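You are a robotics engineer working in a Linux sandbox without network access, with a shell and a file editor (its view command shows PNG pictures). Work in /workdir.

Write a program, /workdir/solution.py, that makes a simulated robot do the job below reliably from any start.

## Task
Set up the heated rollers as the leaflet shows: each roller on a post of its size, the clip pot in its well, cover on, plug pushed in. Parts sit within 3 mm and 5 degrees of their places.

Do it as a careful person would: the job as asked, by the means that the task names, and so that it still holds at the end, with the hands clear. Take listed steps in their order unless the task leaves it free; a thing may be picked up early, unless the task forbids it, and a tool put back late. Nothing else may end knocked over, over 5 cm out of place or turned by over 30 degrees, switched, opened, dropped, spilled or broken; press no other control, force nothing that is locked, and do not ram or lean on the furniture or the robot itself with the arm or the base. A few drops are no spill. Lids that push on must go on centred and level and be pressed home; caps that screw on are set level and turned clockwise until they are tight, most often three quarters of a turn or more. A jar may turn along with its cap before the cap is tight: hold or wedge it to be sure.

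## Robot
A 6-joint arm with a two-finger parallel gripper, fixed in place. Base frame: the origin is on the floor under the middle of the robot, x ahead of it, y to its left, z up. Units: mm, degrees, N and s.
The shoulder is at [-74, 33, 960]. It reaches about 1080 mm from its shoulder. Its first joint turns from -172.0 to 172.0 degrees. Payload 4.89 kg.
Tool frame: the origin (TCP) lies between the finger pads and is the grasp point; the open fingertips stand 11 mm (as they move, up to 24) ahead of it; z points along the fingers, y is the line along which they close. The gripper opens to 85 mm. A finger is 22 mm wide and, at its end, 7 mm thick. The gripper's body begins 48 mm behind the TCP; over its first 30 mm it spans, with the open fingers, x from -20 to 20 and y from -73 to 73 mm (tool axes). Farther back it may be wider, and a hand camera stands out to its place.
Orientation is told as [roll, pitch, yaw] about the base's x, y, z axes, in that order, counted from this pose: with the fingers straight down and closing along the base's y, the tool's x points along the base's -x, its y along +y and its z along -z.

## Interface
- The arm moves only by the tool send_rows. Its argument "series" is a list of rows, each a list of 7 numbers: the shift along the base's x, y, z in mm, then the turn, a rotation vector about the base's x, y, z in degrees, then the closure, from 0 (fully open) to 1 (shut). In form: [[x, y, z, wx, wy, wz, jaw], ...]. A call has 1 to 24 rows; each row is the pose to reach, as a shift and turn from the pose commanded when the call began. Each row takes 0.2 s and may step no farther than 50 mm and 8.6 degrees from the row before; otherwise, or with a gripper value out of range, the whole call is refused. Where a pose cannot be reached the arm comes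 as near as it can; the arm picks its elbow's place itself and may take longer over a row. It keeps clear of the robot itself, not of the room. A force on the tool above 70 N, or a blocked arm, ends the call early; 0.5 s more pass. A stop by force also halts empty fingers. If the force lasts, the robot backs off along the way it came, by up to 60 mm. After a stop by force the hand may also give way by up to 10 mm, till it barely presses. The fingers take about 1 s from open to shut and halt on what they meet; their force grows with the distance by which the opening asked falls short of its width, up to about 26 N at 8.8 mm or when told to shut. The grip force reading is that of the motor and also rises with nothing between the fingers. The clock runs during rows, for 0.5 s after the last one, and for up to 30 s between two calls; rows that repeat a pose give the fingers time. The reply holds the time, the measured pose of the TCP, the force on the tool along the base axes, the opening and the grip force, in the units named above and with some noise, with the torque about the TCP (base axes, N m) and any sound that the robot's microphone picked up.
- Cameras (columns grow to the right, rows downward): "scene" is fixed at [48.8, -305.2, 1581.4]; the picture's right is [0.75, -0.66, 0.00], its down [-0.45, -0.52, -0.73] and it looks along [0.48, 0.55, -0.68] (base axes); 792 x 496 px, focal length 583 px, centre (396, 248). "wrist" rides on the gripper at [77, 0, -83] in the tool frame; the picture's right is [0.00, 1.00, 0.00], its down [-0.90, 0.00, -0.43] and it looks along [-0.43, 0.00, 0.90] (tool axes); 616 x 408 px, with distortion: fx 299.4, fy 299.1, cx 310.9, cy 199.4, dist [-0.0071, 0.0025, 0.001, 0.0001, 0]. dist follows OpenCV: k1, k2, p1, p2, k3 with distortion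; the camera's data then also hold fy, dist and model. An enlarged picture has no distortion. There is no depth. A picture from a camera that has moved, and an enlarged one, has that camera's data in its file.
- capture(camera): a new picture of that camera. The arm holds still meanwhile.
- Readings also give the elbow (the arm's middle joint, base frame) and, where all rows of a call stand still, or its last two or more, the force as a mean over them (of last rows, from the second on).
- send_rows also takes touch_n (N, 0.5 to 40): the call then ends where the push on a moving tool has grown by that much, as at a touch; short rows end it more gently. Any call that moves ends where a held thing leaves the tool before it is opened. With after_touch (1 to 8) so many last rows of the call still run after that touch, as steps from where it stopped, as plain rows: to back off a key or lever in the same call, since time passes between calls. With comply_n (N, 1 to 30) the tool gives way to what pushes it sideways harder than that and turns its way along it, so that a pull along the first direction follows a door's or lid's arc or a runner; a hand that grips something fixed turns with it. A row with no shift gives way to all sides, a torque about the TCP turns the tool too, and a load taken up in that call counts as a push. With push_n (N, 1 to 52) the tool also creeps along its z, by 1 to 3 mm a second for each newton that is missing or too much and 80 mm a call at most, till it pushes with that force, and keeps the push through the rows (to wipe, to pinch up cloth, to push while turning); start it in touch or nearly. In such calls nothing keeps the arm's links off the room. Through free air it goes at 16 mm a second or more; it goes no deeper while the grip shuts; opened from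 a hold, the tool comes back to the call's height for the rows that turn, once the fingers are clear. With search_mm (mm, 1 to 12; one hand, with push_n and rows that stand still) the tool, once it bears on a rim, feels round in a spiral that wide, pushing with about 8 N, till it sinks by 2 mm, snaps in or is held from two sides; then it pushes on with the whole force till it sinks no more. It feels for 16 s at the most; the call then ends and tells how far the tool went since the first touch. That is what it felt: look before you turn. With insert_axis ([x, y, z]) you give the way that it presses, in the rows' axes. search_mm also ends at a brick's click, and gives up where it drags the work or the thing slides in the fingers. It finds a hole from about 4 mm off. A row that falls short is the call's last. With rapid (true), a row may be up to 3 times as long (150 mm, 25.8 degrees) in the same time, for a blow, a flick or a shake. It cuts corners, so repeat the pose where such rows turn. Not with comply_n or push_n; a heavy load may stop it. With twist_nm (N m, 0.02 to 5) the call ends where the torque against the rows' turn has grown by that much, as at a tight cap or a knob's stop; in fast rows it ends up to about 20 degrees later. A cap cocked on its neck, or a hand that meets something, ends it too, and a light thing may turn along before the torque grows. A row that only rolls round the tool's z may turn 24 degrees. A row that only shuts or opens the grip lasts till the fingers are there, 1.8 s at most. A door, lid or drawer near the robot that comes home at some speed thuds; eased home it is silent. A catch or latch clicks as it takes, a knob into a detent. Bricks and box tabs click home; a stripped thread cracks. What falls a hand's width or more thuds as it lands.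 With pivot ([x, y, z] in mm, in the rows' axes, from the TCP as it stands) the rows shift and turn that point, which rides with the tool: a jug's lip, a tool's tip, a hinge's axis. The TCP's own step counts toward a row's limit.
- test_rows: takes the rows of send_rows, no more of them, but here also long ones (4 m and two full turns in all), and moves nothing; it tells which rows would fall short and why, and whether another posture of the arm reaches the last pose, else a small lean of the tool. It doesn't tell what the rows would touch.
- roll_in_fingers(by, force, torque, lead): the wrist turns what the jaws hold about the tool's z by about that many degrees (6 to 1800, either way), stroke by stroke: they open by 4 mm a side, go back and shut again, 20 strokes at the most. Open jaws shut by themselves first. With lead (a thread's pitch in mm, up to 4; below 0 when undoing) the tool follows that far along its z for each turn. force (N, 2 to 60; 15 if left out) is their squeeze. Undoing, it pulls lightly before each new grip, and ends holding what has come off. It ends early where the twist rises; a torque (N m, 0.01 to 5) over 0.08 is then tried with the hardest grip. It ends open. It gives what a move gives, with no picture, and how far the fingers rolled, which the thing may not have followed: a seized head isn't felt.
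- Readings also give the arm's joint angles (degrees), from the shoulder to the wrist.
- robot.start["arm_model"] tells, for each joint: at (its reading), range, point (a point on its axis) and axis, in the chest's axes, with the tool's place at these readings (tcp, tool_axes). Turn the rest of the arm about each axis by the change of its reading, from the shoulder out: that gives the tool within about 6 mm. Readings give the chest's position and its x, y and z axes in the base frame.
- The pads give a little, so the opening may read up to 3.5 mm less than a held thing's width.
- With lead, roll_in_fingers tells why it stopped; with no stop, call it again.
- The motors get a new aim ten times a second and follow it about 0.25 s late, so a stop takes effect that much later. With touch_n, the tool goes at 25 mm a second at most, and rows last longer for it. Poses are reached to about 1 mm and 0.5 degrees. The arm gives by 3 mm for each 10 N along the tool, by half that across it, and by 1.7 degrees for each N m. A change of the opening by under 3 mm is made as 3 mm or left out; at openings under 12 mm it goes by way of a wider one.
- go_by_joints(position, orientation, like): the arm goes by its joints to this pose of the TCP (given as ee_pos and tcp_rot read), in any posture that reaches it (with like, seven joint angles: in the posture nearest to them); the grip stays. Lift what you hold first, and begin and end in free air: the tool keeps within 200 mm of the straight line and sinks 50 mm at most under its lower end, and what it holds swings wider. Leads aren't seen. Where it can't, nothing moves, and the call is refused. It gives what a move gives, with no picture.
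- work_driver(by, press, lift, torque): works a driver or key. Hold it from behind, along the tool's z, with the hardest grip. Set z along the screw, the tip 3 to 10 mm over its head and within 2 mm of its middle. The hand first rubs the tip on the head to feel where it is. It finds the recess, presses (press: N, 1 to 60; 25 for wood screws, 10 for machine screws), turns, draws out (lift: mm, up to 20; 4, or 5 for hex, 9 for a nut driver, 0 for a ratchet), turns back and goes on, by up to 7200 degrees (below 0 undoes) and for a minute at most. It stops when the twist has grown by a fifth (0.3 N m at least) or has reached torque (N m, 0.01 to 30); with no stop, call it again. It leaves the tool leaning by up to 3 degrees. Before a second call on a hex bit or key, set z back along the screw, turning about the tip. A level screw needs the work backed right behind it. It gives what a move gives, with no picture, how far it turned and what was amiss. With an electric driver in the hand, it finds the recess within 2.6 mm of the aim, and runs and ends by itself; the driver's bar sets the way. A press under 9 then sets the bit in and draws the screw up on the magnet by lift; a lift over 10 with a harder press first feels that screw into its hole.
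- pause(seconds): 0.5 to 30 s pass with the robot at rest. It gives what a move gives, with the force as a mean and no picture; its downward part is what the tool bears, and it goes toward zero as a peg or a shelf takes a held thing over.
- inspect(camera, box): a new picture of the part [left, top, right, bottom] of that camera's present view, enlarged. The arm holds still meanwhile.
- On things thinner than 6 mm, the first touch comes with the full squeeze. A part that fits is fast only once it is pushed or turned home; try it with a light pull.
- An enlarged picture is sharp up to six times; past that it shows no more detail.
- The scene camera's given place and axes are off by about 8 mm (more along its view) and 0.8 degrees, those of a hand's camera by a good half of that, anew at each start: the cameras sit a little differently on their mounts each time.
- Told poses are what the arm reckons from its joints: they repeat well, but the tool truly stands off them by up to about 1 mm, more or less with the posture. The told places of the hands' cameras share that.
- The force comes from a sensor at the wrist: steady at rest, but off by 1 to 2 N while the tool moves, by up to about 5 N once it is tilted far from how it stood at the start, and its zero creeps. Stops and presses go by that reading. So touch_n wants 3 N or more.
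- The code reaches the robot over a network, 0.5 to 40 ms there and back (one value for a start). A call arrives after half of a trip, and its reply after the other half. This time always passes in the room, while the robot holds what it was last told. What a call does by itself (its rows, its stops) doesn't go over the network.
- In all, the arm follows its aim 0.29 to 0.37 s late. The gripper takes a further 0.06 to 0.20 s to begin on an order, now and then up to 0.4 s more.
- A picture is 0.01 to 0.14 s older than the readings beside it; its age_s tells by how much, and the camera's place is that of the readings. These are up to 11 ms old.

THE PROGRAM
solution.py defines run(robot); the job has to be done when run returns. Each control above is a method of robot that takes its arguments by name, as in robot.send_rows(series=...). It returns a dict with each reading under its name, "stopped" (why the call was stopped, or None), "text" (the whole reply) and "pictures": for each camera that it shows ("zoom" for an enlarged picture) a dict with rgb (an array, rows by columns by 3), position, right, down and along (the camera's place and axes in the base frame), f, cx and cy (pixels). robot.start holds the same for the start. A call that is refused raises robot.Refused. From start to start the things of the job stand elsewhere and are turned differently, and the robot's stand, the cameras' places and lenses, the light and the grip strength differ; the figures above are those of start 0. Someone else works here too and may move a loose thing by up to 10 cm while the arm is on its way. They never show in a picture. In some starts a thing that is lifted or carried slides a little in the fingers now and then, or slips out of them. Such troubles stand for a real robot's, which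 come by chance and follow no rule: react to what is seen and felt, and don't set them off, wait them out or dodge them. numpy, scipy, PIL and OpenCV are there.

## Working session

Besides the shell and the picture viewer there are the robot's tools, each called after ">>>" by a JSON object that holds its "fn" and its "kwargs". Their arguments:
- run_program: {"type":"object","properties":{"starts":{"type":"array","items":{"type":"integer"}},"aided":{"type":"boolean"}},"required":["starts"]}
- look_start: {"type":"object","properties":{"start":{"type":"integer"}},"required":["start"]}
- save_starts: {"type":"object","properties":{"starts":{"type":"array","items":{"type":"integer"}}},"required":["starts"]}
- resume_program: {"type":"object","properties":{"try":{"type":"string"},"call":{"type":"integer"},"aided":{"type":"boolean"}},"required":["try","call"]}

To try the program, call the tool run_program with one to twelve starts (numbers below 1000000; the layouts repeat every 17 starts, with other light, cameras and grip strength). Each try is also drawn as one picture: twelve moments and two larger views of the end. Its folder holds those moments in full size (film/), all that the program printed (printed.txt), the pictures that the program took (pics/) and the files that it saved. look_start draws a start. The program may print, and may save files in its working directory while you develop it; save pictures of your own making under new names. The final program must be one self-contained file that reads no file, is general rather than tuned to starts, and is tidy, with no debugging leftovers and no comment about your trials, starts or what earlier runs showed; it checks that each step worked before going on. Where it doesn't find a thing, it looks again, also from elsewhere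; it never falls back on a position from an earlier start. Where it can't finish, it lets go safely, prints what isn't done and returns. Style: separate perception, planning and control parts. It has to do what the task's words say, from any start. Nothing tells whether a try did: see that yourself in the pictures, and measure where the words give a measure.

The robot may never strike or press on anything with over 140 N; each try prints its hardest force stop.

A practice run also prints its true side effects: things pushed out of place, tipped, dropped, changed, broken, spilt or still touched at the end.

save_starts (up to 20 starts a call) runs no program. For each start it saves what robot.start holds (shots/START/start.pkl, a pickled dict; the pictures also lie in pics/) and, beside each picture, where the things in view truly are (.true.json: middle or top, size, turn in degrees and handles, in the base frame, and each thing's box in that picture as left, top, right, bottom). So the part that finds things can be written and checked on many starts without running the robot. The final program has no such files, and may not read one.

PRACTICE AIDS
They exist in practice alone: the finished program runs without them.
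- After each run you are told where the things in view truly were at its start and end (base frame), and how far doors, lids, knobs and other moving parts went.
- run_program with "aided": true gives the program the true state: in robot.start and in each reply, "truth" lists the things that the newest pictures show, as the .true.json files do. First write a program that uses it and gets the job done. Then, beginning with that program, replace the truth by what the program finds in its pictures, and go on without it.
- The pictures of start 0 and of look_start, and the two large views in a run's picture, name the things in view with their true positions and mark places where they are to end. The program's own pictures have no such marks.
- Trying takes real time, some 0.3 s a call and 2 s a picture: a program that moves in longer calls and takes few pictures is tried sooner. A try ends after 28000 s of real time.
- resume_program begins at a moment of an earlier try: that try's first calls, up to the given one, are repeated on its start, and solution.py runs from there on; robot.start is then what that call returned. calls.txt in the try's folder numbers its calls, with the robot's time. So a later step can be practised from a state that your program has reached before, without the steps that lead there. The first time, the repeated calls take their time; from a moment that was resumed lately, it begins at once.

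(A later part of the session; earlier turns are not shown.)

```bash
cd /workdir && cat src/e1_scene.py src/e2_grips.py src/e3_planner.py
```

```text
@dataclass(eq=False)
class Scene:
    """What is known of the things on the table."""
    heater: np.ndarray = None
    leaflet: np.ndarray = None
    mat: np.ndarray = None
    loose_cover: np.ndarray = None
    loose_plug: np.ndarray = None
    loose: list = field(default_factory=list)
    taken: list = field(default_factory=list)
    covered: bool = False
    plugged: bool = False

    @property
    def table(self):
        return self.heater[2, 3]

    @property
    def seated(self):
        return [self.part_in(seat) for seat in self.taken]

    @property
    def parts(self):
        return self.loose + self.seated

    @property
    def cover_seat(self):
        return self.heater @ frame(Z * LEDGE_HEIGHT)

    @property
    def plug_seat(self):
        return self.heater @ level(np.add(INLET, X * PLUG_HALF[0]), 180)

    def part_in(self, seat):
        return Part(seat.kind, self.heater @ frame(seat.place))

    def free_seats(self, kind):
        return [seat for seat in SEATS if seat.kind is kind and seat not in self.taken]

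    def missing(self, kind):
        return kind.count - sum(part.kind is kind for part in self.parts)

    def on_heater(self, part):
        return bool(np.all(np.abs(carry(inverse(self.heater), part.centre)[:2]) < HEATER_HALF))

    def support(self, point):
        """The height of what lies under this point."""
        for pose, half, height in ((self.heater, HEATER_HALF, DECK_HEIGHT),
                                   (self.mat, np.add(MAT_HALF, 4), MAT_HEIGHT)):
            if pose is not None and np.all(np.abs(carry(inverse(pose), point)[:2]) < half):
                return self.table + height
        return self.table

    def rested(self, part):
        """The part set exactly on what bears it, if it stands or lies flat there."""
        for axis in (Z * np.sign(part.axis[2]), unit(part.axis * (1, 1, 0))):
            height = self.support(part.centre) + depth_below(part.kind, axis)
            if angle_between(axis, part.axis) < 5 and abs(height - part.centre[2]) < 4.5:
                return replace(part, pose=axis_frame((*part.centre[:2], height), axis))
        return part

    def seat_of(self, part):
        """The free seat in which this part sits, or None."""
        return next((seat for seat in self.free_seats(part.kind) if part.tilt < 6
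                     and np.linalg.norm(self.part_in(seat).centre - part.centre) < 4.5), None)

    def add(self, part):
        if seat := self.seat_of(part):
            self.taken.append(seat)
        else:
            self.loose.append(self.rested(part))

    def in_front(self, part, eye):
        """The solids of the other parts that lie nearer to the eye than this one."""
        away = np.linalg.norm(part.centre - eye)
        return [other.solid for other in self.parts
                if np.linalg.norm(other.centre - eye) < away
                and np.linalg.norm(other.centre - part.centre) > part.kind.radius]

    def backdrop(self):
        """The leaflet with its stand, and the wall; as long as it is not found, more room."""
        width, height = LEAFLET_SIZE
        foot = self.leaflet
        if foot is None:
            foot, width = self.heater @ frame((-40, 205, 0)), width + 200
        sheet = foot @ frame(rotation=turn(-X * LEAFLET_LEAN)) @ frame((0, 50, height / 2))
        return [Box(sheet, (width / 2, 50, height / 2)),
                Box(self.heater @ frame((0, 900, 0)), (2000, 490, 2000))]

    def solids(self, without=None):
        """All that the arm must keep clear of, but for the table and the one part."""
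        post = POST_HEIGHT - DECK_HEIGHT
        solids = [Box(self.heater, (*HEATER_HALF, DECK_HEIGHT)), *self.backdrop()]
        solids += [Cylinder(self.heater @ frame(top - Z * post / 2), radius + 2, post)
                   for top, radius in post_tops()]
        solids += [part.solid for part in self.parts if part is not without]
        if self.mat is not None:
            solids.append(Box(self.mat, (*MAT_HALF, MAT_HEIGHT)))
        cover = self.cover_seat if self.covered else self.loose_cover
        if cover is not None:
            solids += [cover_shell(cover), cover_handle(cover)]
        return solids

    def free_spots(self, part, room):
        """Places on the mat and before the heater with so much room about them, nearest first."""
        spots = carry(self.heater, lattice(range(-120, 121, 60), (-150, -195), (0,)))
        if self.mat is not None:
            spots = np.concatenate([spots, carry(self.mat, lattice(
                span(90, 30), span(90, 30), (MAT_HEIGHT,)))])
        raised = spots[:, None] + Z * 60
        standing = [solid for solid in self.solids(part) if solid.pose is not self.mat]
        free = np.minimum(points_clearance(raised, np.zeros(1), standing, limit=room),
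                          points_clearance(raised - Z * 45, np.zeros(1), standing, limit=room))
        away = np.linalg.norm(spots - part.centre, axis=1)
        return [spots[i] for i in np.argsort(away) if free[i] >= room and away[i] > 40][:10]


def cover_shell(pose):
    return Box(pose @ frame(Z * COVER_HEIGHT / 2), (*COVER_HALF, COVER_HEIGHT / 2))


def cover_handle(pose):
    return Box(pose @ frame(Z * (COVER_HEIGHT + HANDLE_HALF[2])), HANDLE_HALF)


@dataclass(eq=False)
class Grip:
    """A way to hold a thing: the tool's pose in the thing's frame, and how little it is liked."""
    tool: np.ndarray
    width: float
    cost: float = 0.0

    @staticmethod
    def at(tips, pointing, closing, width, cost=0.0):
        """The grip with the fingertips at this point, pointing this way."""
        rotation = np.stack([np.cross(closing, pointing), closing, pointing], 1)
        return Grip(frame(tips - pointing * fingertip_reach(width), rotation), width, cost)

    @property
    def slant(self):
        """The angle between the fingers and the thing's own down."""
        return angle_between(self.tool[:3, 2], -Z)


@dataclass(eq=False)
class Handling:
    """How a sort of thing is taken and carried."""
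    name: str
    grips: list
    balls: np.ndarray  # that fill it, in its own frame
    outline: callable
    lift: float  # it goes straight up, and comes straight down, by so much
    approach: float = 70.0  # the open hand comes in and leaves so far along its fingers
    spare: float = 10.0  # the fingers open so much wider than it
    most_turn: float = 360.0


def as_balls(points, radius=0.0):
    return np.column_stack([points, np.full(len(points), radius)])


@cache
def part_handling(kind):
    """A part is gripped across its middle line, from any slant, or else from end to end."""
    body, width = Cylinder(np.eye(4), kind.radius, kind.length), 2 * kind.radius
    line = span(kind.length / 2 - 1, 1.0)[:, None] * Z
    grips = [Grip.at(X * bite, X, side * Z, kind.length, 8.0) for side in (1, -1) for bite in (8, 3)]
    for slant, height, bite in itertools.product(range(-165, 166, 15), (17, 8, 0, -8, -17),
                                                 (13, 8, 3)):
        pointing = turn(Y * slant) @ -Z
        grip = Grip.at(Z * height + pointing * bite, pointing, Y, width)
        across, _, deep = (fingertip_reach(width) * Z - carry(inverse(grip.tool), line)).T
        contact = np.sum((np.abs(across) < 10) & (deep > 1.5) & (deep < 35))
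        if contact >= 14 and clearance(grip.tool[None], body_balls(width), [body])[0] > 4:
            grip.cost = 0.2 * abs(contact - 25) + 0.3 * max(0, 8 - bite) + 0.04 * abs(slant)
            grips.append(grip)
    core = np.linspace(-1, 1, 4)[:, None] * Z * (kind.length / 2 - kind.radius)
    balls = np.concatenate([as_balls(core, kind.radius), as_balls(body.corners()[::2])])
    return Handling(kind.name, grips, balls, partial(part_outline, kind), 78.0)


@cache
def cover_handling():
    """The cover is gripped across its handle; slanted grips reach farther."""
    grips = []
    for yaw, slant in itertools.product((0, 180), range(-50, 51, 10)):
        _, closing, pointing = tool_rotation(yaw, slant).T
        level_part = pointing * (1, 1, 0)
        tips = Z * (COVER_HEIGHT + 3 + 11 * np.linalg.norm(level_part)) + 8 * level_part
        grips.append(Grip.at(tips, pointing, closing, 2 * HANDLE_HALF[1], 0.1 * abs(slant)))
    points = lattice(*(np.linspace(-half, half, round(half / 14)) for half in COVER_HALF),
                     (0, COVER_HEIGHT))
    return Handling("cover", grips, as_balls(points), cover_outline, 86.0, spare=48.0)


@cache
def plug_handling():
    """The plug is gripped across its body. It is not turned far, lest its cord wind up."""
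    grips = []
    for yaw, lean, (back, height) in itertools.product(
            (180, 0), (-40, -30, -20, -10, 0, 5, 7.5, 10, 15, 20), ((1.5, 2.5), (1.5, 7), (5, 6))):
        _, closing, pointing = tool_rotation(yaw, lean if yaw else -lean).T
        tips = np.array([-back, 0, height - PLUG_HALF[2] + 11 * abs(pointing[0])])
        cost = 0.05 * abs(lean - 20) + 1.5 * height + (0 if yaw else 2)
        grips.append(Grip.at(tips, pointing, closing, 2 * PLUG_HALF[1], cost))
    points = lattice((-PLUG_HALF[0], 0, PLUG_HALF[0] + NOSE_LENGTH),
                     *((-half, half) for half in PLUG_HALF[1:]))
    return Handling("plug", grips, as_balls(points), plug_outline, 24.0, approach=32.0,
                    spare=14.0, most_turn=180.0)


@dataclass(eq=False)
class Move:
    """A thing taken by a grip from its origin to its target; `home` if that is where it belongs."""
    handling: Handling
    origin: np.ndarray
    grip: Grip
    target: np.ndarray
    cost: float
    home: bool = False
    part: Part = None

    @property
    def pick(self):
        return self.origin @ self.grip.tool

    @property
    def place(self):
        return self.target @ self.grip.tool

    @property
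    def load(self):
        """Balls that fill the held thing, in the tool's frame."""
        balls = self.handling.balls
        return np.column_stack([carry(inverse(self.grip.tool), balls[:, :3]), balls[:, 3]])

    @property
    def opening(self):
        return min(FULL_OPENING, self.grip.width + self.handling.spare)

    def above(self, pose):
        return shifted(pose, Z * self.handling.lift)

    def behind(self, pose):
        return pose @ frame(-Z * self.handling.approach)

    def drawn_back(self, distance):
        """The tool's pose with the thing so far short of its target along its own x."""
        return self.target @ frame(-X * distance) @ self.grip.tool


LEAST_RUN_UP = 18.0  # the plug comes straight at the inlet for so far
SPINS = np.stack([level((0, 0, 0), spin) for spin in range(0, 360, 15)])
NO_LOAD = np.zeros((0, 4))


class Planner:
    """Chooses routes, viewpoints, grips and places that are in reach and clear of the scene."""

    def __init__(self, kinematics, camera, scene):
        self.kinematics, self.camera, self.scene = kinematics, camera, scene

    def room(self, poses, balls, solids):
        """For each pose, the least of the hand's room, the links' room and the joints' margin."""
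        _, margin, links = self.kinematics.solve(poses)
        radii, floor = np.full(links.shape[1], Kinematics.LINK_RADIUS + 5), self.scene.table
        return np.minimum.reduce([2 * margin, clearance(poses, balls, solids, floor),
                                  points_clearance(links, radii, solids, floor)])

    def wrist_angle(self, poses):
        return self.kinematics.solve(np.reshape(poses, (-1, 4, 4)))[0][:, 5]

    # ---- Routes and viewpoints

    def detours(self, start, goal):
        """Lists of waypoints, the shortest first: straight, over the top, round by the base."""
        yield [goal]
        heights = max(start[2, 3], goal[2, 3]) + np.array([0, 40, 90, 160])
        for height in heights:
            yield [shifted(pose, Z * (height - pose[2, 3])) for pose in (start, goal)] + [goal]
        straight = self.kinematics.between(start, goal, 4.0)
        for height, share, pull in itertools.product(heights, (0.5, 0.15, 0.85), (90, 200)):
            middle = straight[int(share * len(straight))]
            inward = unit((self.kinematics.origin - middle[:3, 3]) * (1, 1, 0))
            middle = shifted(middle, inward * pull + Z * (height - middle[2, 3]))
            yield [middle, goal]
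            yield [shifted(start, Z * 40), middle, shifted(goal, Z * 40), goal]

    def route(self, start, goal, opening, load=NO_LOAD):
        """Waypoints from start to goal for the hand and what it holds, or None."""
        balls, solids = np.concatenate([hand_balls(opening), load]), self.scene.solids()
        ends = self.room(np.stack([start, goal]), balls, solids) - 1.0
        for waypoints in self.detours(start, goal):
            legs = [leg for leg in itertools.pairwise([start, *waypoints]) if max(gap(*leg)) > 0.05]
            poses = np.concatenate([start[None], *(self.kinematics.between(*leg, 12) for leg in legs)])
            gained = (np.arange(len(poses)) * 1.5 - 4).clip(0)
            need = np.minimum(ends[0] + gained, ends[1] + gained[::-1]).clip(max=12)
            if np.all(self.room(poses, balls, solids) >= need):
                return [waypoint for _, waypoint in legs]
        return None

    def route_to_view(self, start, target, distance, bearing, slant, opening, load=NO_LOAD):
        """A route to where the camera looks at the target as nearly as may be as asked, or None.

        The bearing is the way from the target to the camera; the slant is told from straight down.
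        """
        changes = lattice(span(180, 15), span(40, 8), (1.0, 0.88, 1.12, 1.3))
        changes = changes[np.argsort(np.abs(changes - (0, 0, 1)) @ (0.5, 1.0, 50.0))]
        pitches = angle_between(self.camera[:3, 2], Z) - slant - changes[:, 1:2]
        poses = np.tile(np.eye(4), (len(changes), 1, 1))
        poses[:, :3, :3] = (turn((bearing + 180 + changes[:, :1]) * Z) @ turn(pitches * Y)
                            @ POINTING_DOWN)
        sight = self.camera[:3, 3] + self.camera[:3, 2] * distance * changes[:, 2:]
        poses[:, :3, 3] = target - np.einsum("nij,nj->ni", poses[:, :3, :3], sight)
        balls, solids = np.concatenate([hand_balls(opening), load]), self.scene.solids()
        for batch in np.array_split(poses, 16):
            free = (self.room(batch, balls, solids) > 18) & (batch[:, 2, 3] > self.scene.table + 110)
            for pose in batch[free][:3]:
                route = self.route(start, pose, opening, load)
                if route is not None:
                    return route
        return None

    # ---- Taking and putting

    def rate(self, poses, width, handling, solids, need):
        """The cost of closing or opening the fingers at each pose; infinite with too little room.

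        The open hand moves along its fingers, the closed hand straight up or down.
        """
        room = np.where(poses[:, 2, 2] < -0.25, 7.0, -np.inf)
        stages = [(share * handling.approach, 0, width + handling.spare)
                  for share in (0, 1, 0.17, 0.35, 0.6)]
        stages += [(0, share * handling.lift, width) for share in (0, 1, 0.2, 0.45, 0.7)]
        for back, up, opening in stages:
            alive = np.flatnonzero(room >= need)
            if len(alive):
                moved = frame(Z * up) @ poses[alive] @ frame(-Z * back)
                room[alive] = np.minimum(room[alive], self.room(moved, hand_balls(opening), solids))
        tilt = np.degrees(np.arccos(np.clip(-poses[:, 2, 2], -1, 1)))
        stretch = (14 - self.kinematics.solve(poses)[1]).clip(0)
        return np.where(room >= need, 7 - room + 0.03 * tilt + 0.15 * stretch, np.inf)

    def best_target(self, start, handling, grip, targets, solids, need):
        """The target at which a thing in this grip is best put down, and the cost of that."""
        poses = targets @ grip.tool
        turned = np.abs(self.wrist_angle(poses) - self.wrist_angle(start))
        costs = (self.rate(poses, grip.width, handling, solids, need) + 0.012 * turned
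                 + np.linspace(0, 1, len(poses)))
        costs[turned > handling.most_turn] = np.inf
        return targets[costs.argmin()], costs.min()

    def best_move(self, start, handling, origins, targets, solids, need):
        """The best way to take a thing to one of the targets, or None.

        The origins are all the poses that the thing may be said to have, if it is round.
        """
        picks = []
        for width in {grip.width for grip in handling.grips}:
            grips = [grip for grip in handling.grips if grip.width == width]
            poses = np.concatenate([origins @ grip.tool for grip in grips])
            costs = (self.rate(poses, width, handling, solids, need)
                     + 0.008 * np.abs(self.wrist_angle(poses) - self.wrist_angle(start)))
            picks += [(row.min() + grip.cost, origins[row.argmin()], grip)
                      for grip, row in zip(grips, costs.reshape(len(grips), -1))]
        best, least = None, np.inf
        for cost, origin, grip in sorted(picks, key=lambda pick: pick[0]):
            if len(targets) and cost + 1 < least:
                target, more = self.best_target(origin @ grip.tool, handling, grip, targets, solids,
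                                                need)
                if cost + more < least:
                    best, least = Move(handling, origin, grip, target, cost + more), cost + more
        return best

    def seat_targets(self, kind):
        """The poses of the free seats over which no loose part lies."""
        loose = [part.solid for part in self.scene.loose]
        poses = [self.scene.part_in(seat).pose for seat in self.scene.free_seats(kind)]
        return np.array([pose @ spin for pose in poses if clearance(
            np.stack([pose, shifted(pose, Z * 50)]), part_handling(kind).balls, loose).min() > 1
                         for spin in SPINS])

    def part_move(self, start, part, aim, need):
        """A move that seats the part, stands it on a free spot or lays it there; or None."""
        kind, handling = part.kind, part_handling(part.kind)
        if aim == "seat":
            most_slant, targets = 20, self.seat_targets(kind)
        elif aim == "stand":
            most_slant, targets = 80, np.array([
                frame(spot + Z * kind.length / 2) @ spin
                for spot in self.scene.free_spots(part, 52) for spin in SPINS])
        else:
            most_slant, targets = 180, np.array([
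                axis_frame(spot + Z * kind.radius,
                           turn(Z * swing) @ ((self.kinematics.origin - spot) * (1, 1, 0))) @ spin
                for spot in self.scene.free_spots(part, 66)[:4] for swing in (0, 50, -50)
                for spin in SPINS])
        handling = replace(handling, grips=[g for g in handling.grips if g.slant < most_slant])
        move = self.best_move(start, handling, part.pose @ SPINS, targets, self.scene.solids(part),
                              need)
        return move and replace(move, home=aim == "seat", part=part)

    def next_part_move(self, start, kind, only=None):
        """The next move toward a seat of this kind; what lies in the way is moved first."""
        loose = self.scene.loose
        wanted = [part for part in loose if part.kind is kind]
        fallen = [part for part in loose if self.scene.on_heater(part)]
        near = [part for part in loose if part not in wanted and any(
            np.linalg.norm(part.centre - other.centre) < 100 for other in fallen + wanted)]
        rounds = [(fallen, 2.0), (fallen, 0.5), (wanted, 2.0), (wanted, 0.8), (near, 1.0),
                  (fallen + wanted, -2.0)]
        for (parts, need), aim in itertools.product(rounds, ("seat", "stand", "lay")):
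            moves = [self.part_move(start, part, aim, need) for part in parts
                     if only in (None, part) and (aim != "seat" or part.kind is kind)]
            if any(moves):
                return min(filter(None, moves), key=lambda move: move.cost)
        return None

    def cover_move(self, start):
        """If the handle cannot be reached squarely, the closing fingers turn the cover a little."""
        scene, handling = self.scene, cover_handling()
        others = replace(scene, loose_cover=None).solids()
        for twist in (0, 15, -15, 30, -30, 42, -42):
            origin = nudged(scene.loose_cover, (0, 0, 0, 0, 0, twist))
            if twist == 0 or clearance(origin[None], handling.balls, others)[0] > 5:
                move = self.best_move(start, handling, origin[None], scene.cover_seat @ SPINS[::12],
                                      [*others, cover_shell(origin)], 1.5)
                if move:
                    return replace(move, home=True)
        return None

    def plug_move(self, start):
        """A move to the inlet, or else to a place beside it from which fewer moves are left."""
        scene, handling, solids = self.scene, plug_handling(), self.scene.solids()
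        run_up = nudged(scene.plug_seat, (-LEAST_RUN_UP, 0, 0, 0, 0, 0))
        handling = replace(handling, grips=[grip for grip in handling.grips if self.room(
            (run_up @ grip.tool)[None], hand_balls(grip.width), solids)[0] > 2])
        rests = [scene.heater @ level((INLET[0] + away, INLET[1] + aside, PLUG_HALF[2]), 180 + swing)
                 for swing, aside, away in lattice((0, 45, 90), (-30, -70), (60, 80, 105))]
        targets = scene.plug_seat[None]
        for moves_after in range(4):
            move = self.best_move(start, handling, scene.loose_plug[None], targets, solids, 1.5)
            if move:
                return replace(move, home=moves_after == 0)
            targets = np.array([rest for rest in rests
                                if self.best_move(start, handling, rest[None], targets, solids, 2.0)])
            handling = plug_handling()
        return None

    def run_up(self, move):
        """The tool's pose from which the plug comes at the inlet: as far back as is in reach."""
        poses = np.stack([move.drawn_back(run) for run in (70, 50, 30, LEAST_RUN_UP)])
        room = self.room(poses, hand_balls(move.grip.width), self.scene.solids())
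        return poses[np.argmax(np.append(room[:-1] > 2, True))]

    def way_out(self, start):
        """A pose to which the empty hand can back out from among the things."""
        poses = np.stack([start @ frame(-Z * 70), shifted(start, Z * 70), start @ frame(-Z * 30),
                          start])
        return poses[np.argmax(np.append(self.kinematics.solve(poses)[1][:-1] > 0, True))]
```

>>> {"fn": "run_program", "kwargs": {"starts": [1,5,15], "aided": true}}

```text
start 1: the program ran to its end; ended at 732 s after 446 calls; force stops 0; side effects: none; picture: runs/010_start1/film.png
truly, at the start (base frame, mm): large hair roller middle [716.0, 453.0, 779.0], turned -52.0 degrees; large hair roller middle [682.0, 358.0, 779.0], turned -90.0 degrees; large hair roller middle [550.0, 291.0, 779.0], turned -90.0 degrees; large hair roller middle [616.0, 291.0, 779.0], turned -90.0 degrees; medium hair roller middle [452.0, 412.0, 771.0], turned 99.0 degrees; medium hair roller middle [616.0, 224.0, 779.0], turned -90.0 degrees; medium hair roller middle [682.0, 224.0, 779.0], turned -90.0 degrees; medium hair roller middle [616.0, 358.0, 779.0], turned -90.0 degrees; small hair roller middle [527.0, 341.0, 779.0], turned -46.0 degrees; small hair roller middle [550.0, 224.0, 779.0], turned -90.0 degrees; small hair roller middle [740.0, 341.0, 779.0], turned -150.0 degrees; small hair roller middle [682.0, 291.0, 779.0], turned -90.0 degrees; clip pot middle [742.0, 200.0, 778.0], turned 93.0 degrees; roller cover middle [605.0, -380.0, 791.0], turned -7.0 degrees; heater plug middle [754.0, -210.0, 748.0], turned 90.0 degrees
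truly, at the end (base frame, mm): large hair roller middle [651.0, 123.0, 829.0], turned -88.0 degrees; large hair roller middle [651.0, 67.0, 829.0], turned -120.0 degrees; large hair roller middle [652.0, 11.0, 829.0], turned -120.0 degrees; large hair roller middle [651.0, -45.0, 829.0], turned -90.0 degrees; medium hair roller middle [602.0, 123.0, 829.0], turned 114.0 degrees; medium hair roller middle [602.0, 67.0, 829.0], turned -112.0 degrees; medium hair roller middle [602.0, -45.0, 829.0], turned -90.0 degrees; medium hair roller middle [602.0, 11.0, 829.0], turned -135.0 degrees; small hair roller middle [557.0, 67.0, 829.0], turned -76.0 degrees; small hair roller middle [557.0, -45.0, 829.0], turned -120.0 degrees; small hair roller middle [557.0, 123.0, 829.0], turned -165.0 degrees; small hair roller middle [557.0, 11.0, 829.0], turned -120.0 degrees; clip pot middle [606.0, -98.0, 820.0], turned 63.0 degrees; roller cover middle [605.0, 9.0, 841.0], turned 90.0 degrees; heater plug middle [754.0, -210.0, 748.0], turned 90.0 degrees; roller heater middle [605.0, 10.0, 793.0], turned -90.0 degrees
Looking again: the cover does not sit in its place.
Looking again: a medium roller is not where it was seen.
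Looking again: the heater is not to be seen.
Looking again: the heater is not to be seen.
Looking again: the heater is not to be seen.
Looking again: the heater is not to be seen.
Looking again: the heater is not to be seen.
Looking again: the heater is not to be seen.
Looking again: the heater is not to be seen.
Looking again: the heater is not to be seen.
Looking again: the heater is not to be seen.
Looking again: the heater is not to be seen.
Looking again: the heater is not to be seen.
Looking again: the heater is not to be seen.
Looking again: the heater is not to be seen.
Looking again: the heater is not to be seen.
Looking again: the heater is not to be seen.
Looking again: the heater is not to be seen.
Looking again: the heater is not to be seen.
Looking again: the heater is not to be seen.
Looking again: the heater is not to be seen.
Looking again: the heater is not to be seen.
Looking again: the heater is not to be seen.
Looking again: the heater is not to be seen.
Looking again: the heater is not to be seen.
Not done, as too many steps failed: 4 x large roller, 4 x medium roller, 4 x small roller, 1 x clip pot, cover, plug.

start 5: the program ran to its end; ended at 732 s after 444 calls; force stops 0; side effects: none; picture: runs/010_start5/film.png
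truly, at the start (base frame, mm): large hair roller middle [576.0, 571.0, 779.0], turned 141.0 degrees; large hair roller middle [632.0, 508.0, 779.0], turned -90.0 degrees; large hair roller middle [500.0, 441.0, 779.0], turned -90.0 degrees; large hair roller middle [566.0, 441.0, 779.0], turned -90.0 degrees; medium hair roller middle [315.0, 571.0, 771.0], turned 84.0 degrees; medium hair roller middle [566.0, 374.0, 779.0], turned -90.0 degrees; medium hair roller middle [632.0, 374.0, 779.0], turned -90.0 degrees; medium hair roller middle [566.0, 508.0, 779.0], turned -90.0 degrees; small hair roller middle [500.0, 508.0, 779.0], turned -90.0 degrees; small hair roller middle [493.0, 389.0, 779.0], turned -156.0 degrees; small hair roller middle [691.0, 570.0, 779.0], turned -134.0 degrees; small hair roller middle [655.0, 437.0, 779.0], turned 129.0 degrees; clip pot middle [704.0, 491.0, 778.0], turned -93.0 degrees; roller cover middle [627.0, -190.0, 791.0], turned 8.0 degrees; heater plug middle [704.0, -60.0, 748.0], turned 90.0 degrees
truly, at the end (base frame, mm): large hair roller middle [601.0, 217.0, 829.0], turned 111.0 degrees; large hair roller middle [602.0, 161.0, 829.0], turned -120.0 degrees; large hair roller middle [602.0, 273.0, 829.0], turned -90.0 degrees; large hair roller middle [601.0, 105.0, 829.0], turned -90.0 degrees; medium hair roller middle [552.0, 161.0, 829.0], turned 24.0 degrees; medium hair roller middle [552.0, 217.0, 829.0], turned -105.0 degrees; medium hair roller middle [553.0, 105.0, 829.0], turned -90.0 degrees; medium hair roller middle [552.0, 273.0, 829.0], turned -60.0 degrees; small hair roller middle [507.0, 217.0, 829.0], turned -120.0 degrees; small hair roller middle [507.0, 273.0, 829.0], turned -171.0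 degrees; small hair roller middle [507.0, 161.0, 829.0], turned -164.0 degrees; small hair roller middle [507.0, 105.0, 829.0], turned 98.0 degrees; clip pot middle [555.0, 52.0, 820.0], turned -139.0 degrees; roller cover middle [555.0, 160.0, 841.0], turned 90.0 degrees; heater plug middle [704.0, -60.0, 748.0], turned 90.0 degrees; roller heater middle [555.0, 160.0, 793.0], turned -90.0 degrees
Looking again: the cover does not sit in its place.
Looking again: a large roller is not where it was seen.
Looking again: the heater is not to be seen.
Looking again: the heater is not to be seen.
Looking again: the heater is not to be seen.
Looking again: the heater is not to be seen.
Looking again: the heater is not to be seen.
Looking again: the heater is not to be seen.
Looking again: the heater is not to be seen.
Looking again: the heater is not to be seen.
Looking again: the heater is not to be seen.
Looking again: the heater is not to be seen.
Looking again: the heater is not to be seen.
Looking again: the heater is not to be seen.
Looking again: the heater is not to be seen.
Looking again: the heater is not to be seen.
Looking again: the heater is not to be seen.
Looking again: the heater is not to be seen.
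Looking again: the heater is not to be seen.
Looking again: the heater is not to be seen.
Looking again: the heater is not to be seen.
Looking again: the heater is not to be seen.
Looking again: the heater is not to be seen.
Looking again: the heater is not to be seen.
Looking again: the heater is not to be seen.
Not done, as too many steps failed: 4 x large roller, 4 x medium roller, 4 x small roller, 1 x clip pot, cover, plug.

start 15: the program ran to its end; ended at 2950 s after 1511 calls; force stops 0; side effects: none; picture: runs/010_start15/film.png
truly, at the start (base frame, mm): large hair roller middle [687.0, 795.0, 779.0], turned -22.0 degrees; large hair roller middle [673.0, 709.0, 779.0], turned -87.0 degrees; large hair roller middle [545.0, 634.0, 779.0], turned -87.0 degrees; large hair roller middle [610.0, 638.0, 779.0], turned -87.0 degrees; medium hair roller middle [417.0, 776.0, 771.0], turned -146.0 degrees; medium hair roller middle [614.0, 571.0, 779.0], turned -87.0 degrees; medium hair roller middle [669.0, 578.0, 779.0], turned 107.0 degrees; medium hair roller middle [607.0, 705.0, 779.0], turned -87.0 degrees; small hair roller middle [541.0, 701.0, 779.0], turned -87.0 degrees; small hair roller middle [557.0, 580.0, 779.0], turned 178.0 degrees; small hair roller middle [768.0, 680.0, 779.0], turned 85.0 degrees; small hair roller middle [676.0, 642.0, 779.0], turned -87.0 degrees; clip pot middle [781.0, 566.0, 778.0], turned -28.0 degrees; roller cover middle [604.0, -20.0, 791.0], turned -21.0 degrees; heater plug middle [753.0, 140.0, 748.0], turned 90.0 degrees; roller heater middle [605.0, 360.0, 793.0], turned -90.0 degrees
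truly, at the end (base frame, mm): large hair roller middle [651.0, 474.0, 829.0], turned -116.0 degrees; large hair roller middle [651.0, 418.0, 829.0], turned -131.0 degrees; large hair roller middle [651.0, 306.0, 829.0], turned -117.0 degrees; large hair roller middle [651.0, 362.0, 829.0], turned -117.0 degrees; medium hair roller middle [601.0, 417.0, 829.0], turned 133.0 degrees; medium hair roller middle [602.0, 361.0, 829.0], turned -117.0 degrees; medium hair roller middle [602.0, 473.0, 829.0], turned 152.0 degrees; medium hair roller middle [453.0, 360.0, 756.0], turned 2.0 degrees; small hair roller middle [557.0, 305.0, 829.0], turned -117.0 degrees; small hair roller middle [556.0, 417.0, 829.0], turned 164.0 degrees; small hair roller middle [557.0, 473.0, 829.0], turned 84.0 degrees; small hair roller middle [557.0, 362.0, 829.0], turned -102.0 degrees; clip pot middle [605.0, 252.0, 820.0], turned -118.0 degrees; roller cover middle [604.0, -20.0, 791.0], turned -21.0 degrees; heater plug middle [753.0, 140.0, 748.0], turned 90.0 degrees; roller heater middle [605.0, 360.0, 793.0], turned -90.0 degrees
Looking again: the large roller has shifted in the fingers.
Looking again: things about the part were moved.
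Looking again: a part has left its place.
Looking again: a medium roller is not where it was seen.
Looking again: a medium roller is not where it was seen.
Looking again: a part has left its place.
Looking again: a medium roller is not where it was seen.
Looking again: a part has left its place.
Looking again: a medium roller is not where it was seen.
Looking again: a medium roller is not where it was seen.
Looking again: a medium roller is not where it was seen.
Looking again: a medium roller is not where it was seen.
Looking again: a medium roller is not where it was seen.
Looking again: a medium roller is not where it was seen.
Looking again: a medium roller is not where it was seen.
Looking again: a medium roller is not where it was seen.
Looking again: a medium roller is not where it was seen.
Looking again: a medium roller is not where it was seen.
Looking again: a medium roller is not where it was seen.
Looking again: a medium roller is not where it was seen.
Looking again: a medium roller is not where it was seen.
Looking again: a medium roller is not where it was seen.
Looking again: a medium roller is not where it was seen.
Looking again: a medium roller is not where it was seen.
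Looking again: a medium roller is not where it was seen.
Not done, as too many steps failed: 2 x medium roller, cover, plug.
```

```bash
cd /workdir; ls runs/010_start1 | head; head -120 runs/010_start1/log.txt | cut -c1-220; tail -2 runs/010_start1/log.txt
```

```text
calls.txt
data.pkl
film
film.png
log.txt
pics
printed.txt
solution.py
   0.0 #0 heater_guesses
   3.9 #1 locate_heater
   7.3 #2 locate_heater
  13.5 #3 locate_heater
  17.4 #4 first_look
  20.9 #5 first_look
  23.7 #6 first_look
  28.2 #7 first_look
  28.2 survey: taken 0 missing [0, 0, 0, 0] mat [-314.9   50.6    0. ] leaf [  5.7 245.7   0. ] H [605.2  11.3 740.2] -89.98 mount [-0.7  2.9 -0.   0.3  0.7 -0.4]
  28.2       large roller [-281.   -54.4   39. ] 0 0.68 1611 err[0.7 1.2 0.2] ttilt 0
  28.2       large roller [-280.7   11.    39. ] 0 0.65 1589 err[0.1 0.9 0.2] ttilt 0
  28.2       large roller [-347.9   77.1   39. ] 0 0.63 1486 err[0.2 1.2 0.2] ttilt 0
  28.2       large roller [-442.5  111.2   39. ] 0 0.62 1319 err[0.3 0.7 0.2] ttilt 0
  28.2       medium roller [-401.3 -152.4   31. ] 0 0.73 1412 err[0.6 0.5 0.2] ttilt 0
  28.2       medium roller [-214.6   77.    39. ] 0 0.61 1483 err[0.1 1.9 0.2] ttilt 0
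  28.2       medium roller [-214.6   11.2   39. ] 0 0.68 1553 err[0.3 1.9 0.2] ttilt 0
  28.2       medium roller [-347.5   11.2   39. ] 0 0.69 1559 err[0.2 0.7 0.2] ttilt 0
  28.2       small roller [-330.8  135.8   39. ] 0 0.60 1417 err[0.9 1.1 0.2] ttilt 0
  28.2       small roller [-214.3  -54.2   39. ] 0 0.62 1573 err[0.9 1.6 0.2] ttilt 0
  28.2       small roller [-331.4  -78.2   39. ] 0 0.73 1599 err[-0.1  1.6  0.2] ttilt 0
  28.2       small roller [-279.9   77.3   39. ] 0 0.63 1520 err[0.3 0.2 0.2] ttilt 0
  28.2       clip pot [-188.9  137.5   38. ] 0 0.62 519 err[0.6 0.2 0.2] ttilt 0
  34.9 #8 sight_part
  34.9    sighted [ 0.3 -0.3  0. ] 0.61 err[0.4 0.7 0.2] ttilt 0
  34.9 TAKE large roller [-280.4   11.3   39. ] home [55.2 46.3 89. ] slant 0 tilt 0 cost 0.4
  39.1    send 15 {'touch_n': 6.0}  F [-0.3  0.2  0.8] [-280.2   11.4   65.8] 
  41.7    took 36.9
  44.7 #9 line_up
  44.7    fit check_hold [ 0.4  0.3 -0.8] [-0.1  0.  -0. ] share 0.81
  44.7    fit track_heater [ 0.5 -0.2  0. ] [0. 0. 0.] share 0.87
  49.1    send 13 {'touch_n': 7.0} stopped in row 13: the force on the tool changed by as much  F [-0.2  0.1  1.2] [ 55.9  46.6 115.6] 
  49.1    release, off [-0.3 -0.  -0.4] [ 0.1 -0.2 -0.1]
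  51.7 #10 confirm_part
  51.7    fit confirm_part [-0.   0.2  0.4] [0.4 0.6 0. ] share 0.62
  55.2 #11 sight_part
  55.2    sighted [0.5 0.2 0. ] 0.70 err[ 0.4 -0.1  0.2] ttilt 0
  55.2 TAKE large roller [-281.1  -54.4   39. ] home [-0.8 46.3 89. ] slant 0 tilt 0 cost 0.1
  60.5    send 16 {'touch_n': 6.0}  F [ 0.4 -0.6  0.8] [-281.6  -54.3   65.4] 
  63.7    took 36.9
  66.6 #12 line_up
  66.6    fit check_hold [ 0.5  0.1 -1.1] [ 0.   0.2 -0. ] share 0.79
  66.6    fit track_heater [-0.  -0.1  0. ] [0. 0. 0.] share 0.88
  71.0    send 13 {'touch_n': 7.0} stopped in row 13: the force on the tool changed by as much  F [-0.1 -0.1  1.1] [ -0.2  46.7 115.6] 
  71.0    release, off [-0.3 -0.  -0.7] [ 0.  -0.2 -0.1]
  73.6 #13 confirm_part
  73.6    fit confirm_part [0.6 0.4 0.4] [0.2 0.5 0. ] share 0.60
  76.6 #14 sight_part
  76.6    sighted [-0.3 -0.2  0. ] 0.76 err[0.7 0.1 0.2] ttilt 0
  76.6 TAKE large roller [-348.3   78.    39. ] home [-56.8  46.3  89. ] slant 0 tilt 0 cost 0.1
  81.8    send 15 {'touch_n': 6.0}  F [0.7 0.5 1.2] [-347.8   78.4   66.7] 
  84.3    took 36.9
  86.6 #15 line_up
  86.6    fit check_hold [ 1.2  0.2 -0.1] [ 0.   0.3 -0. ] share 0.78
  86.6    fit track_heater [-0.   0.2  0. ] [0. 0. 0.] share 0.92
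  91.0    send 13 {'touch_n': 7.0} stopped in row 13: the force on the tool changed by as much  F [-0.3  0.1  1. ] [-55.9  47.  116.7] 
  91.0    release, off [-0.   0.1 -0.8] [ 0.1 -0.  -0.1]
  93.5 #16 confirm_part
  93.5    fit confirm_part [ 0.2  0.2 -0.1] [0.1 0.3 0. ] share 0.63
  96.4 #17 sight_part
  96.4    sighted [-0.4 -0.9  0. ] 0.72 err[0.6 0.5 0.2] ttilt 0
  96.4 TAKE large roller [-442.5  112.2   39. ] home [-112.8   46.3   89. ] slant 0 tilt 0 cost 0.2
 101.6    send 16 {'touch_n': 6.0}  F [ 0.4 -0.1  0.8] [-442.3  112.1   65.5] 
 105.0    took 37.2
 107.4 #18 line_up
 107.4    fit check_hold [-2.5  0.1 10.8] [-0.1  4.8  0. ] share 0.53
 107.4    fit track_heater [-0.3  0.2  0. ] [0.  0.  0.1] share 0.87
 108.6 #19 line_up
 108.6    fit check_hold [ 4.5  0.1 -2.9] [-0.  -4.2 -0. ] share 0.71
 108.6    fit track_heater [ 0.1 -0.3  0. ] [ 0.  0. -0.] share 0.83
 109.8 #20 line_up
 109.8    fit check_hold [-0.2  0.3  0.2] [0.  0.1 0. ] share 0.78
 109.8    fit track_heater [-0.2  0.2  0. ] [0. 0. 0.] share 0.90
 114.5    send 13 {'touch_n': 7.0} stopped in row 13: the force on the tool changed by as much  F [0.3 0.4 1.5] [-111.8   46.6  124.5] 
 114.5    release, off [-0.2 -0.1 -0.6] [-0.   0.  -0.2]
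 117.1 #21 confirm_part
 117.1    fit confirm_part [-0.2 -0.   0.3] [ 0.1  0.5 -0. ] share 0.63
 120.2 #22 sight_part
 120.2    sighted [-0.4  0.5  0. ] 0.69 err[0.5 0.7 0.2] ttilt 0
 120.2 TAKE medium roller [-213.3   77.8   39. ] home [55.2 -2.7 89. ] slant 0 tilt 0 cost 0.4
 125.7    send 16 {'touch_n': 6.0}  F [ 0.7 -0.1  1.6] [-213.3   77.2   67.2] 
 128.8    took 31.9
 131.7 #23 line_up
 131.7    fit check_hold [-0.5  0.5 -0.3] [0.  0.2 0. ] share 0.77
 131.7    fit track_heater [ 0.2 -0.3  0. ] [ 0.   0.  -0.1] share 0.63
 136.2    send 13 {'touch_n': 7.0}  F [-0.7 -0.2  6.8] [ 55.5  -2.9 117.2] 
 136.2    release, off [-0.5  0.2 -0.9] [0.1 0.1 0.1]
 138.9 #24 confirm_part
 138.9    fit confirm_part [0.2 0.2 0.4] [0.1 0.4 0. ] share 0.58
 142.1 #25 sight_part
 142.1    sighted [0.7 0.4 0. ] 0.69 err[0.7 0.2 0.2] ttilt 0
 142.1 TAKE medium roller [-214.2   11.9   39. ] home [-56.8  -2.7  89. ] slant 0 tilt 0 cost 0.4
 147.3    send 15 {'touch_n': 6.0}  F [ 0.5 -0.5  1.1] [-213.6   12.2   66.8] 
 150.5    took 31.9
 152.7 #26 line_up
 152.7    fit check_hold [ 1.   0.4 -1.2] [ 0.   0.2 -0. ] share 0.71
 152.7    fit track_heater [ 0.1 -0.3  0. ] [ 0.   0.  -0.1] share 0.81
 157.2    send 13 {'touch_n': 7.0} stopped in row 13: the force on the tool changed by as much  F [ 0.3 -0.1  1.5] [-55.9  -1.6 116.1] 
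 157.2    release, off [-0.4 -0.2 -0.7] [-0.1 -0.   0.4]
 159.7 #27 confirm_part
 159.7    fit confirm_part [0.7 0.  0.8] [ 0.   0.3 -0. ] share 0.61
 162.8 #28 sight_part
 162.8    sighted [0.1 0.  0. ] 0.84 err[0.2 1.  0.2] ttilt 0
 162.8 TAKE medium roller [-348.2   11.3   39. ] home [-0.8 -2.7 89. ] slant 0 tilt 0 cost 1.8
 168.1    send 16 {'touch_n': 6.0}  F [0.8 0.  1.1] [-347.6   10.8   66.3] 
 170.9    took 30.8
 173.9 #29 line_up
 173.9    fit check_hold [ 0.2  0.5 -1.3] [ 0.1  0.4 -0. ] share 0.75
 173.9    fit track_heater [-0.2  0.1  0. ] [0. 0. 0.] share 0.67
 178.3    send 13 {'touch_n': 7.0} stopped in row 13: the force on the tool changed by as much  F [ 0.  -0.5  1.5] [ -0.6  -2.4 116.4] 
 178.3    release, off [-0.2  0.5 -1.1] [-0.   0.3 -0.1]
 180.9 #30 confirm_part
 180.9    fit confirm_part [0.4 0.2 0.8] [-0.2  0.  -0. ] share 0.56
 184.1 #31 sight_part
 184.1    sighted [-0.1  0.   0. ] 0.67 err[0.5 0.5 0.2] ttilt 0
 184.1 TAKE medium roller [-401.5 -152.4   31. ] home [-112.8   -2.7   89. ] slant 0 tilt 0 cost 1.9
 189.3    send 16 {'touch_n': 6.0}  F [0.5 0.1 0.4] [-401.2 -151.9   58.3] 
 191.8    took 31.5
 194.3 #32 line_up
 194.3    fit check_hold [ 1.2  0.3 -0.8] [ 0.   0.2 -0. ] share 0.79
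 194.3    fit track_heater [0.  0.2 0. ] [0.  0.  0.1] share 0.84
 732.1 PRINT Not done, as too many steps failed: 4 x large roller, 4 x medium roller, 4 x small roller, 1 x clip pot, cover, plug.
 732.1 real 852 cpu 60
```

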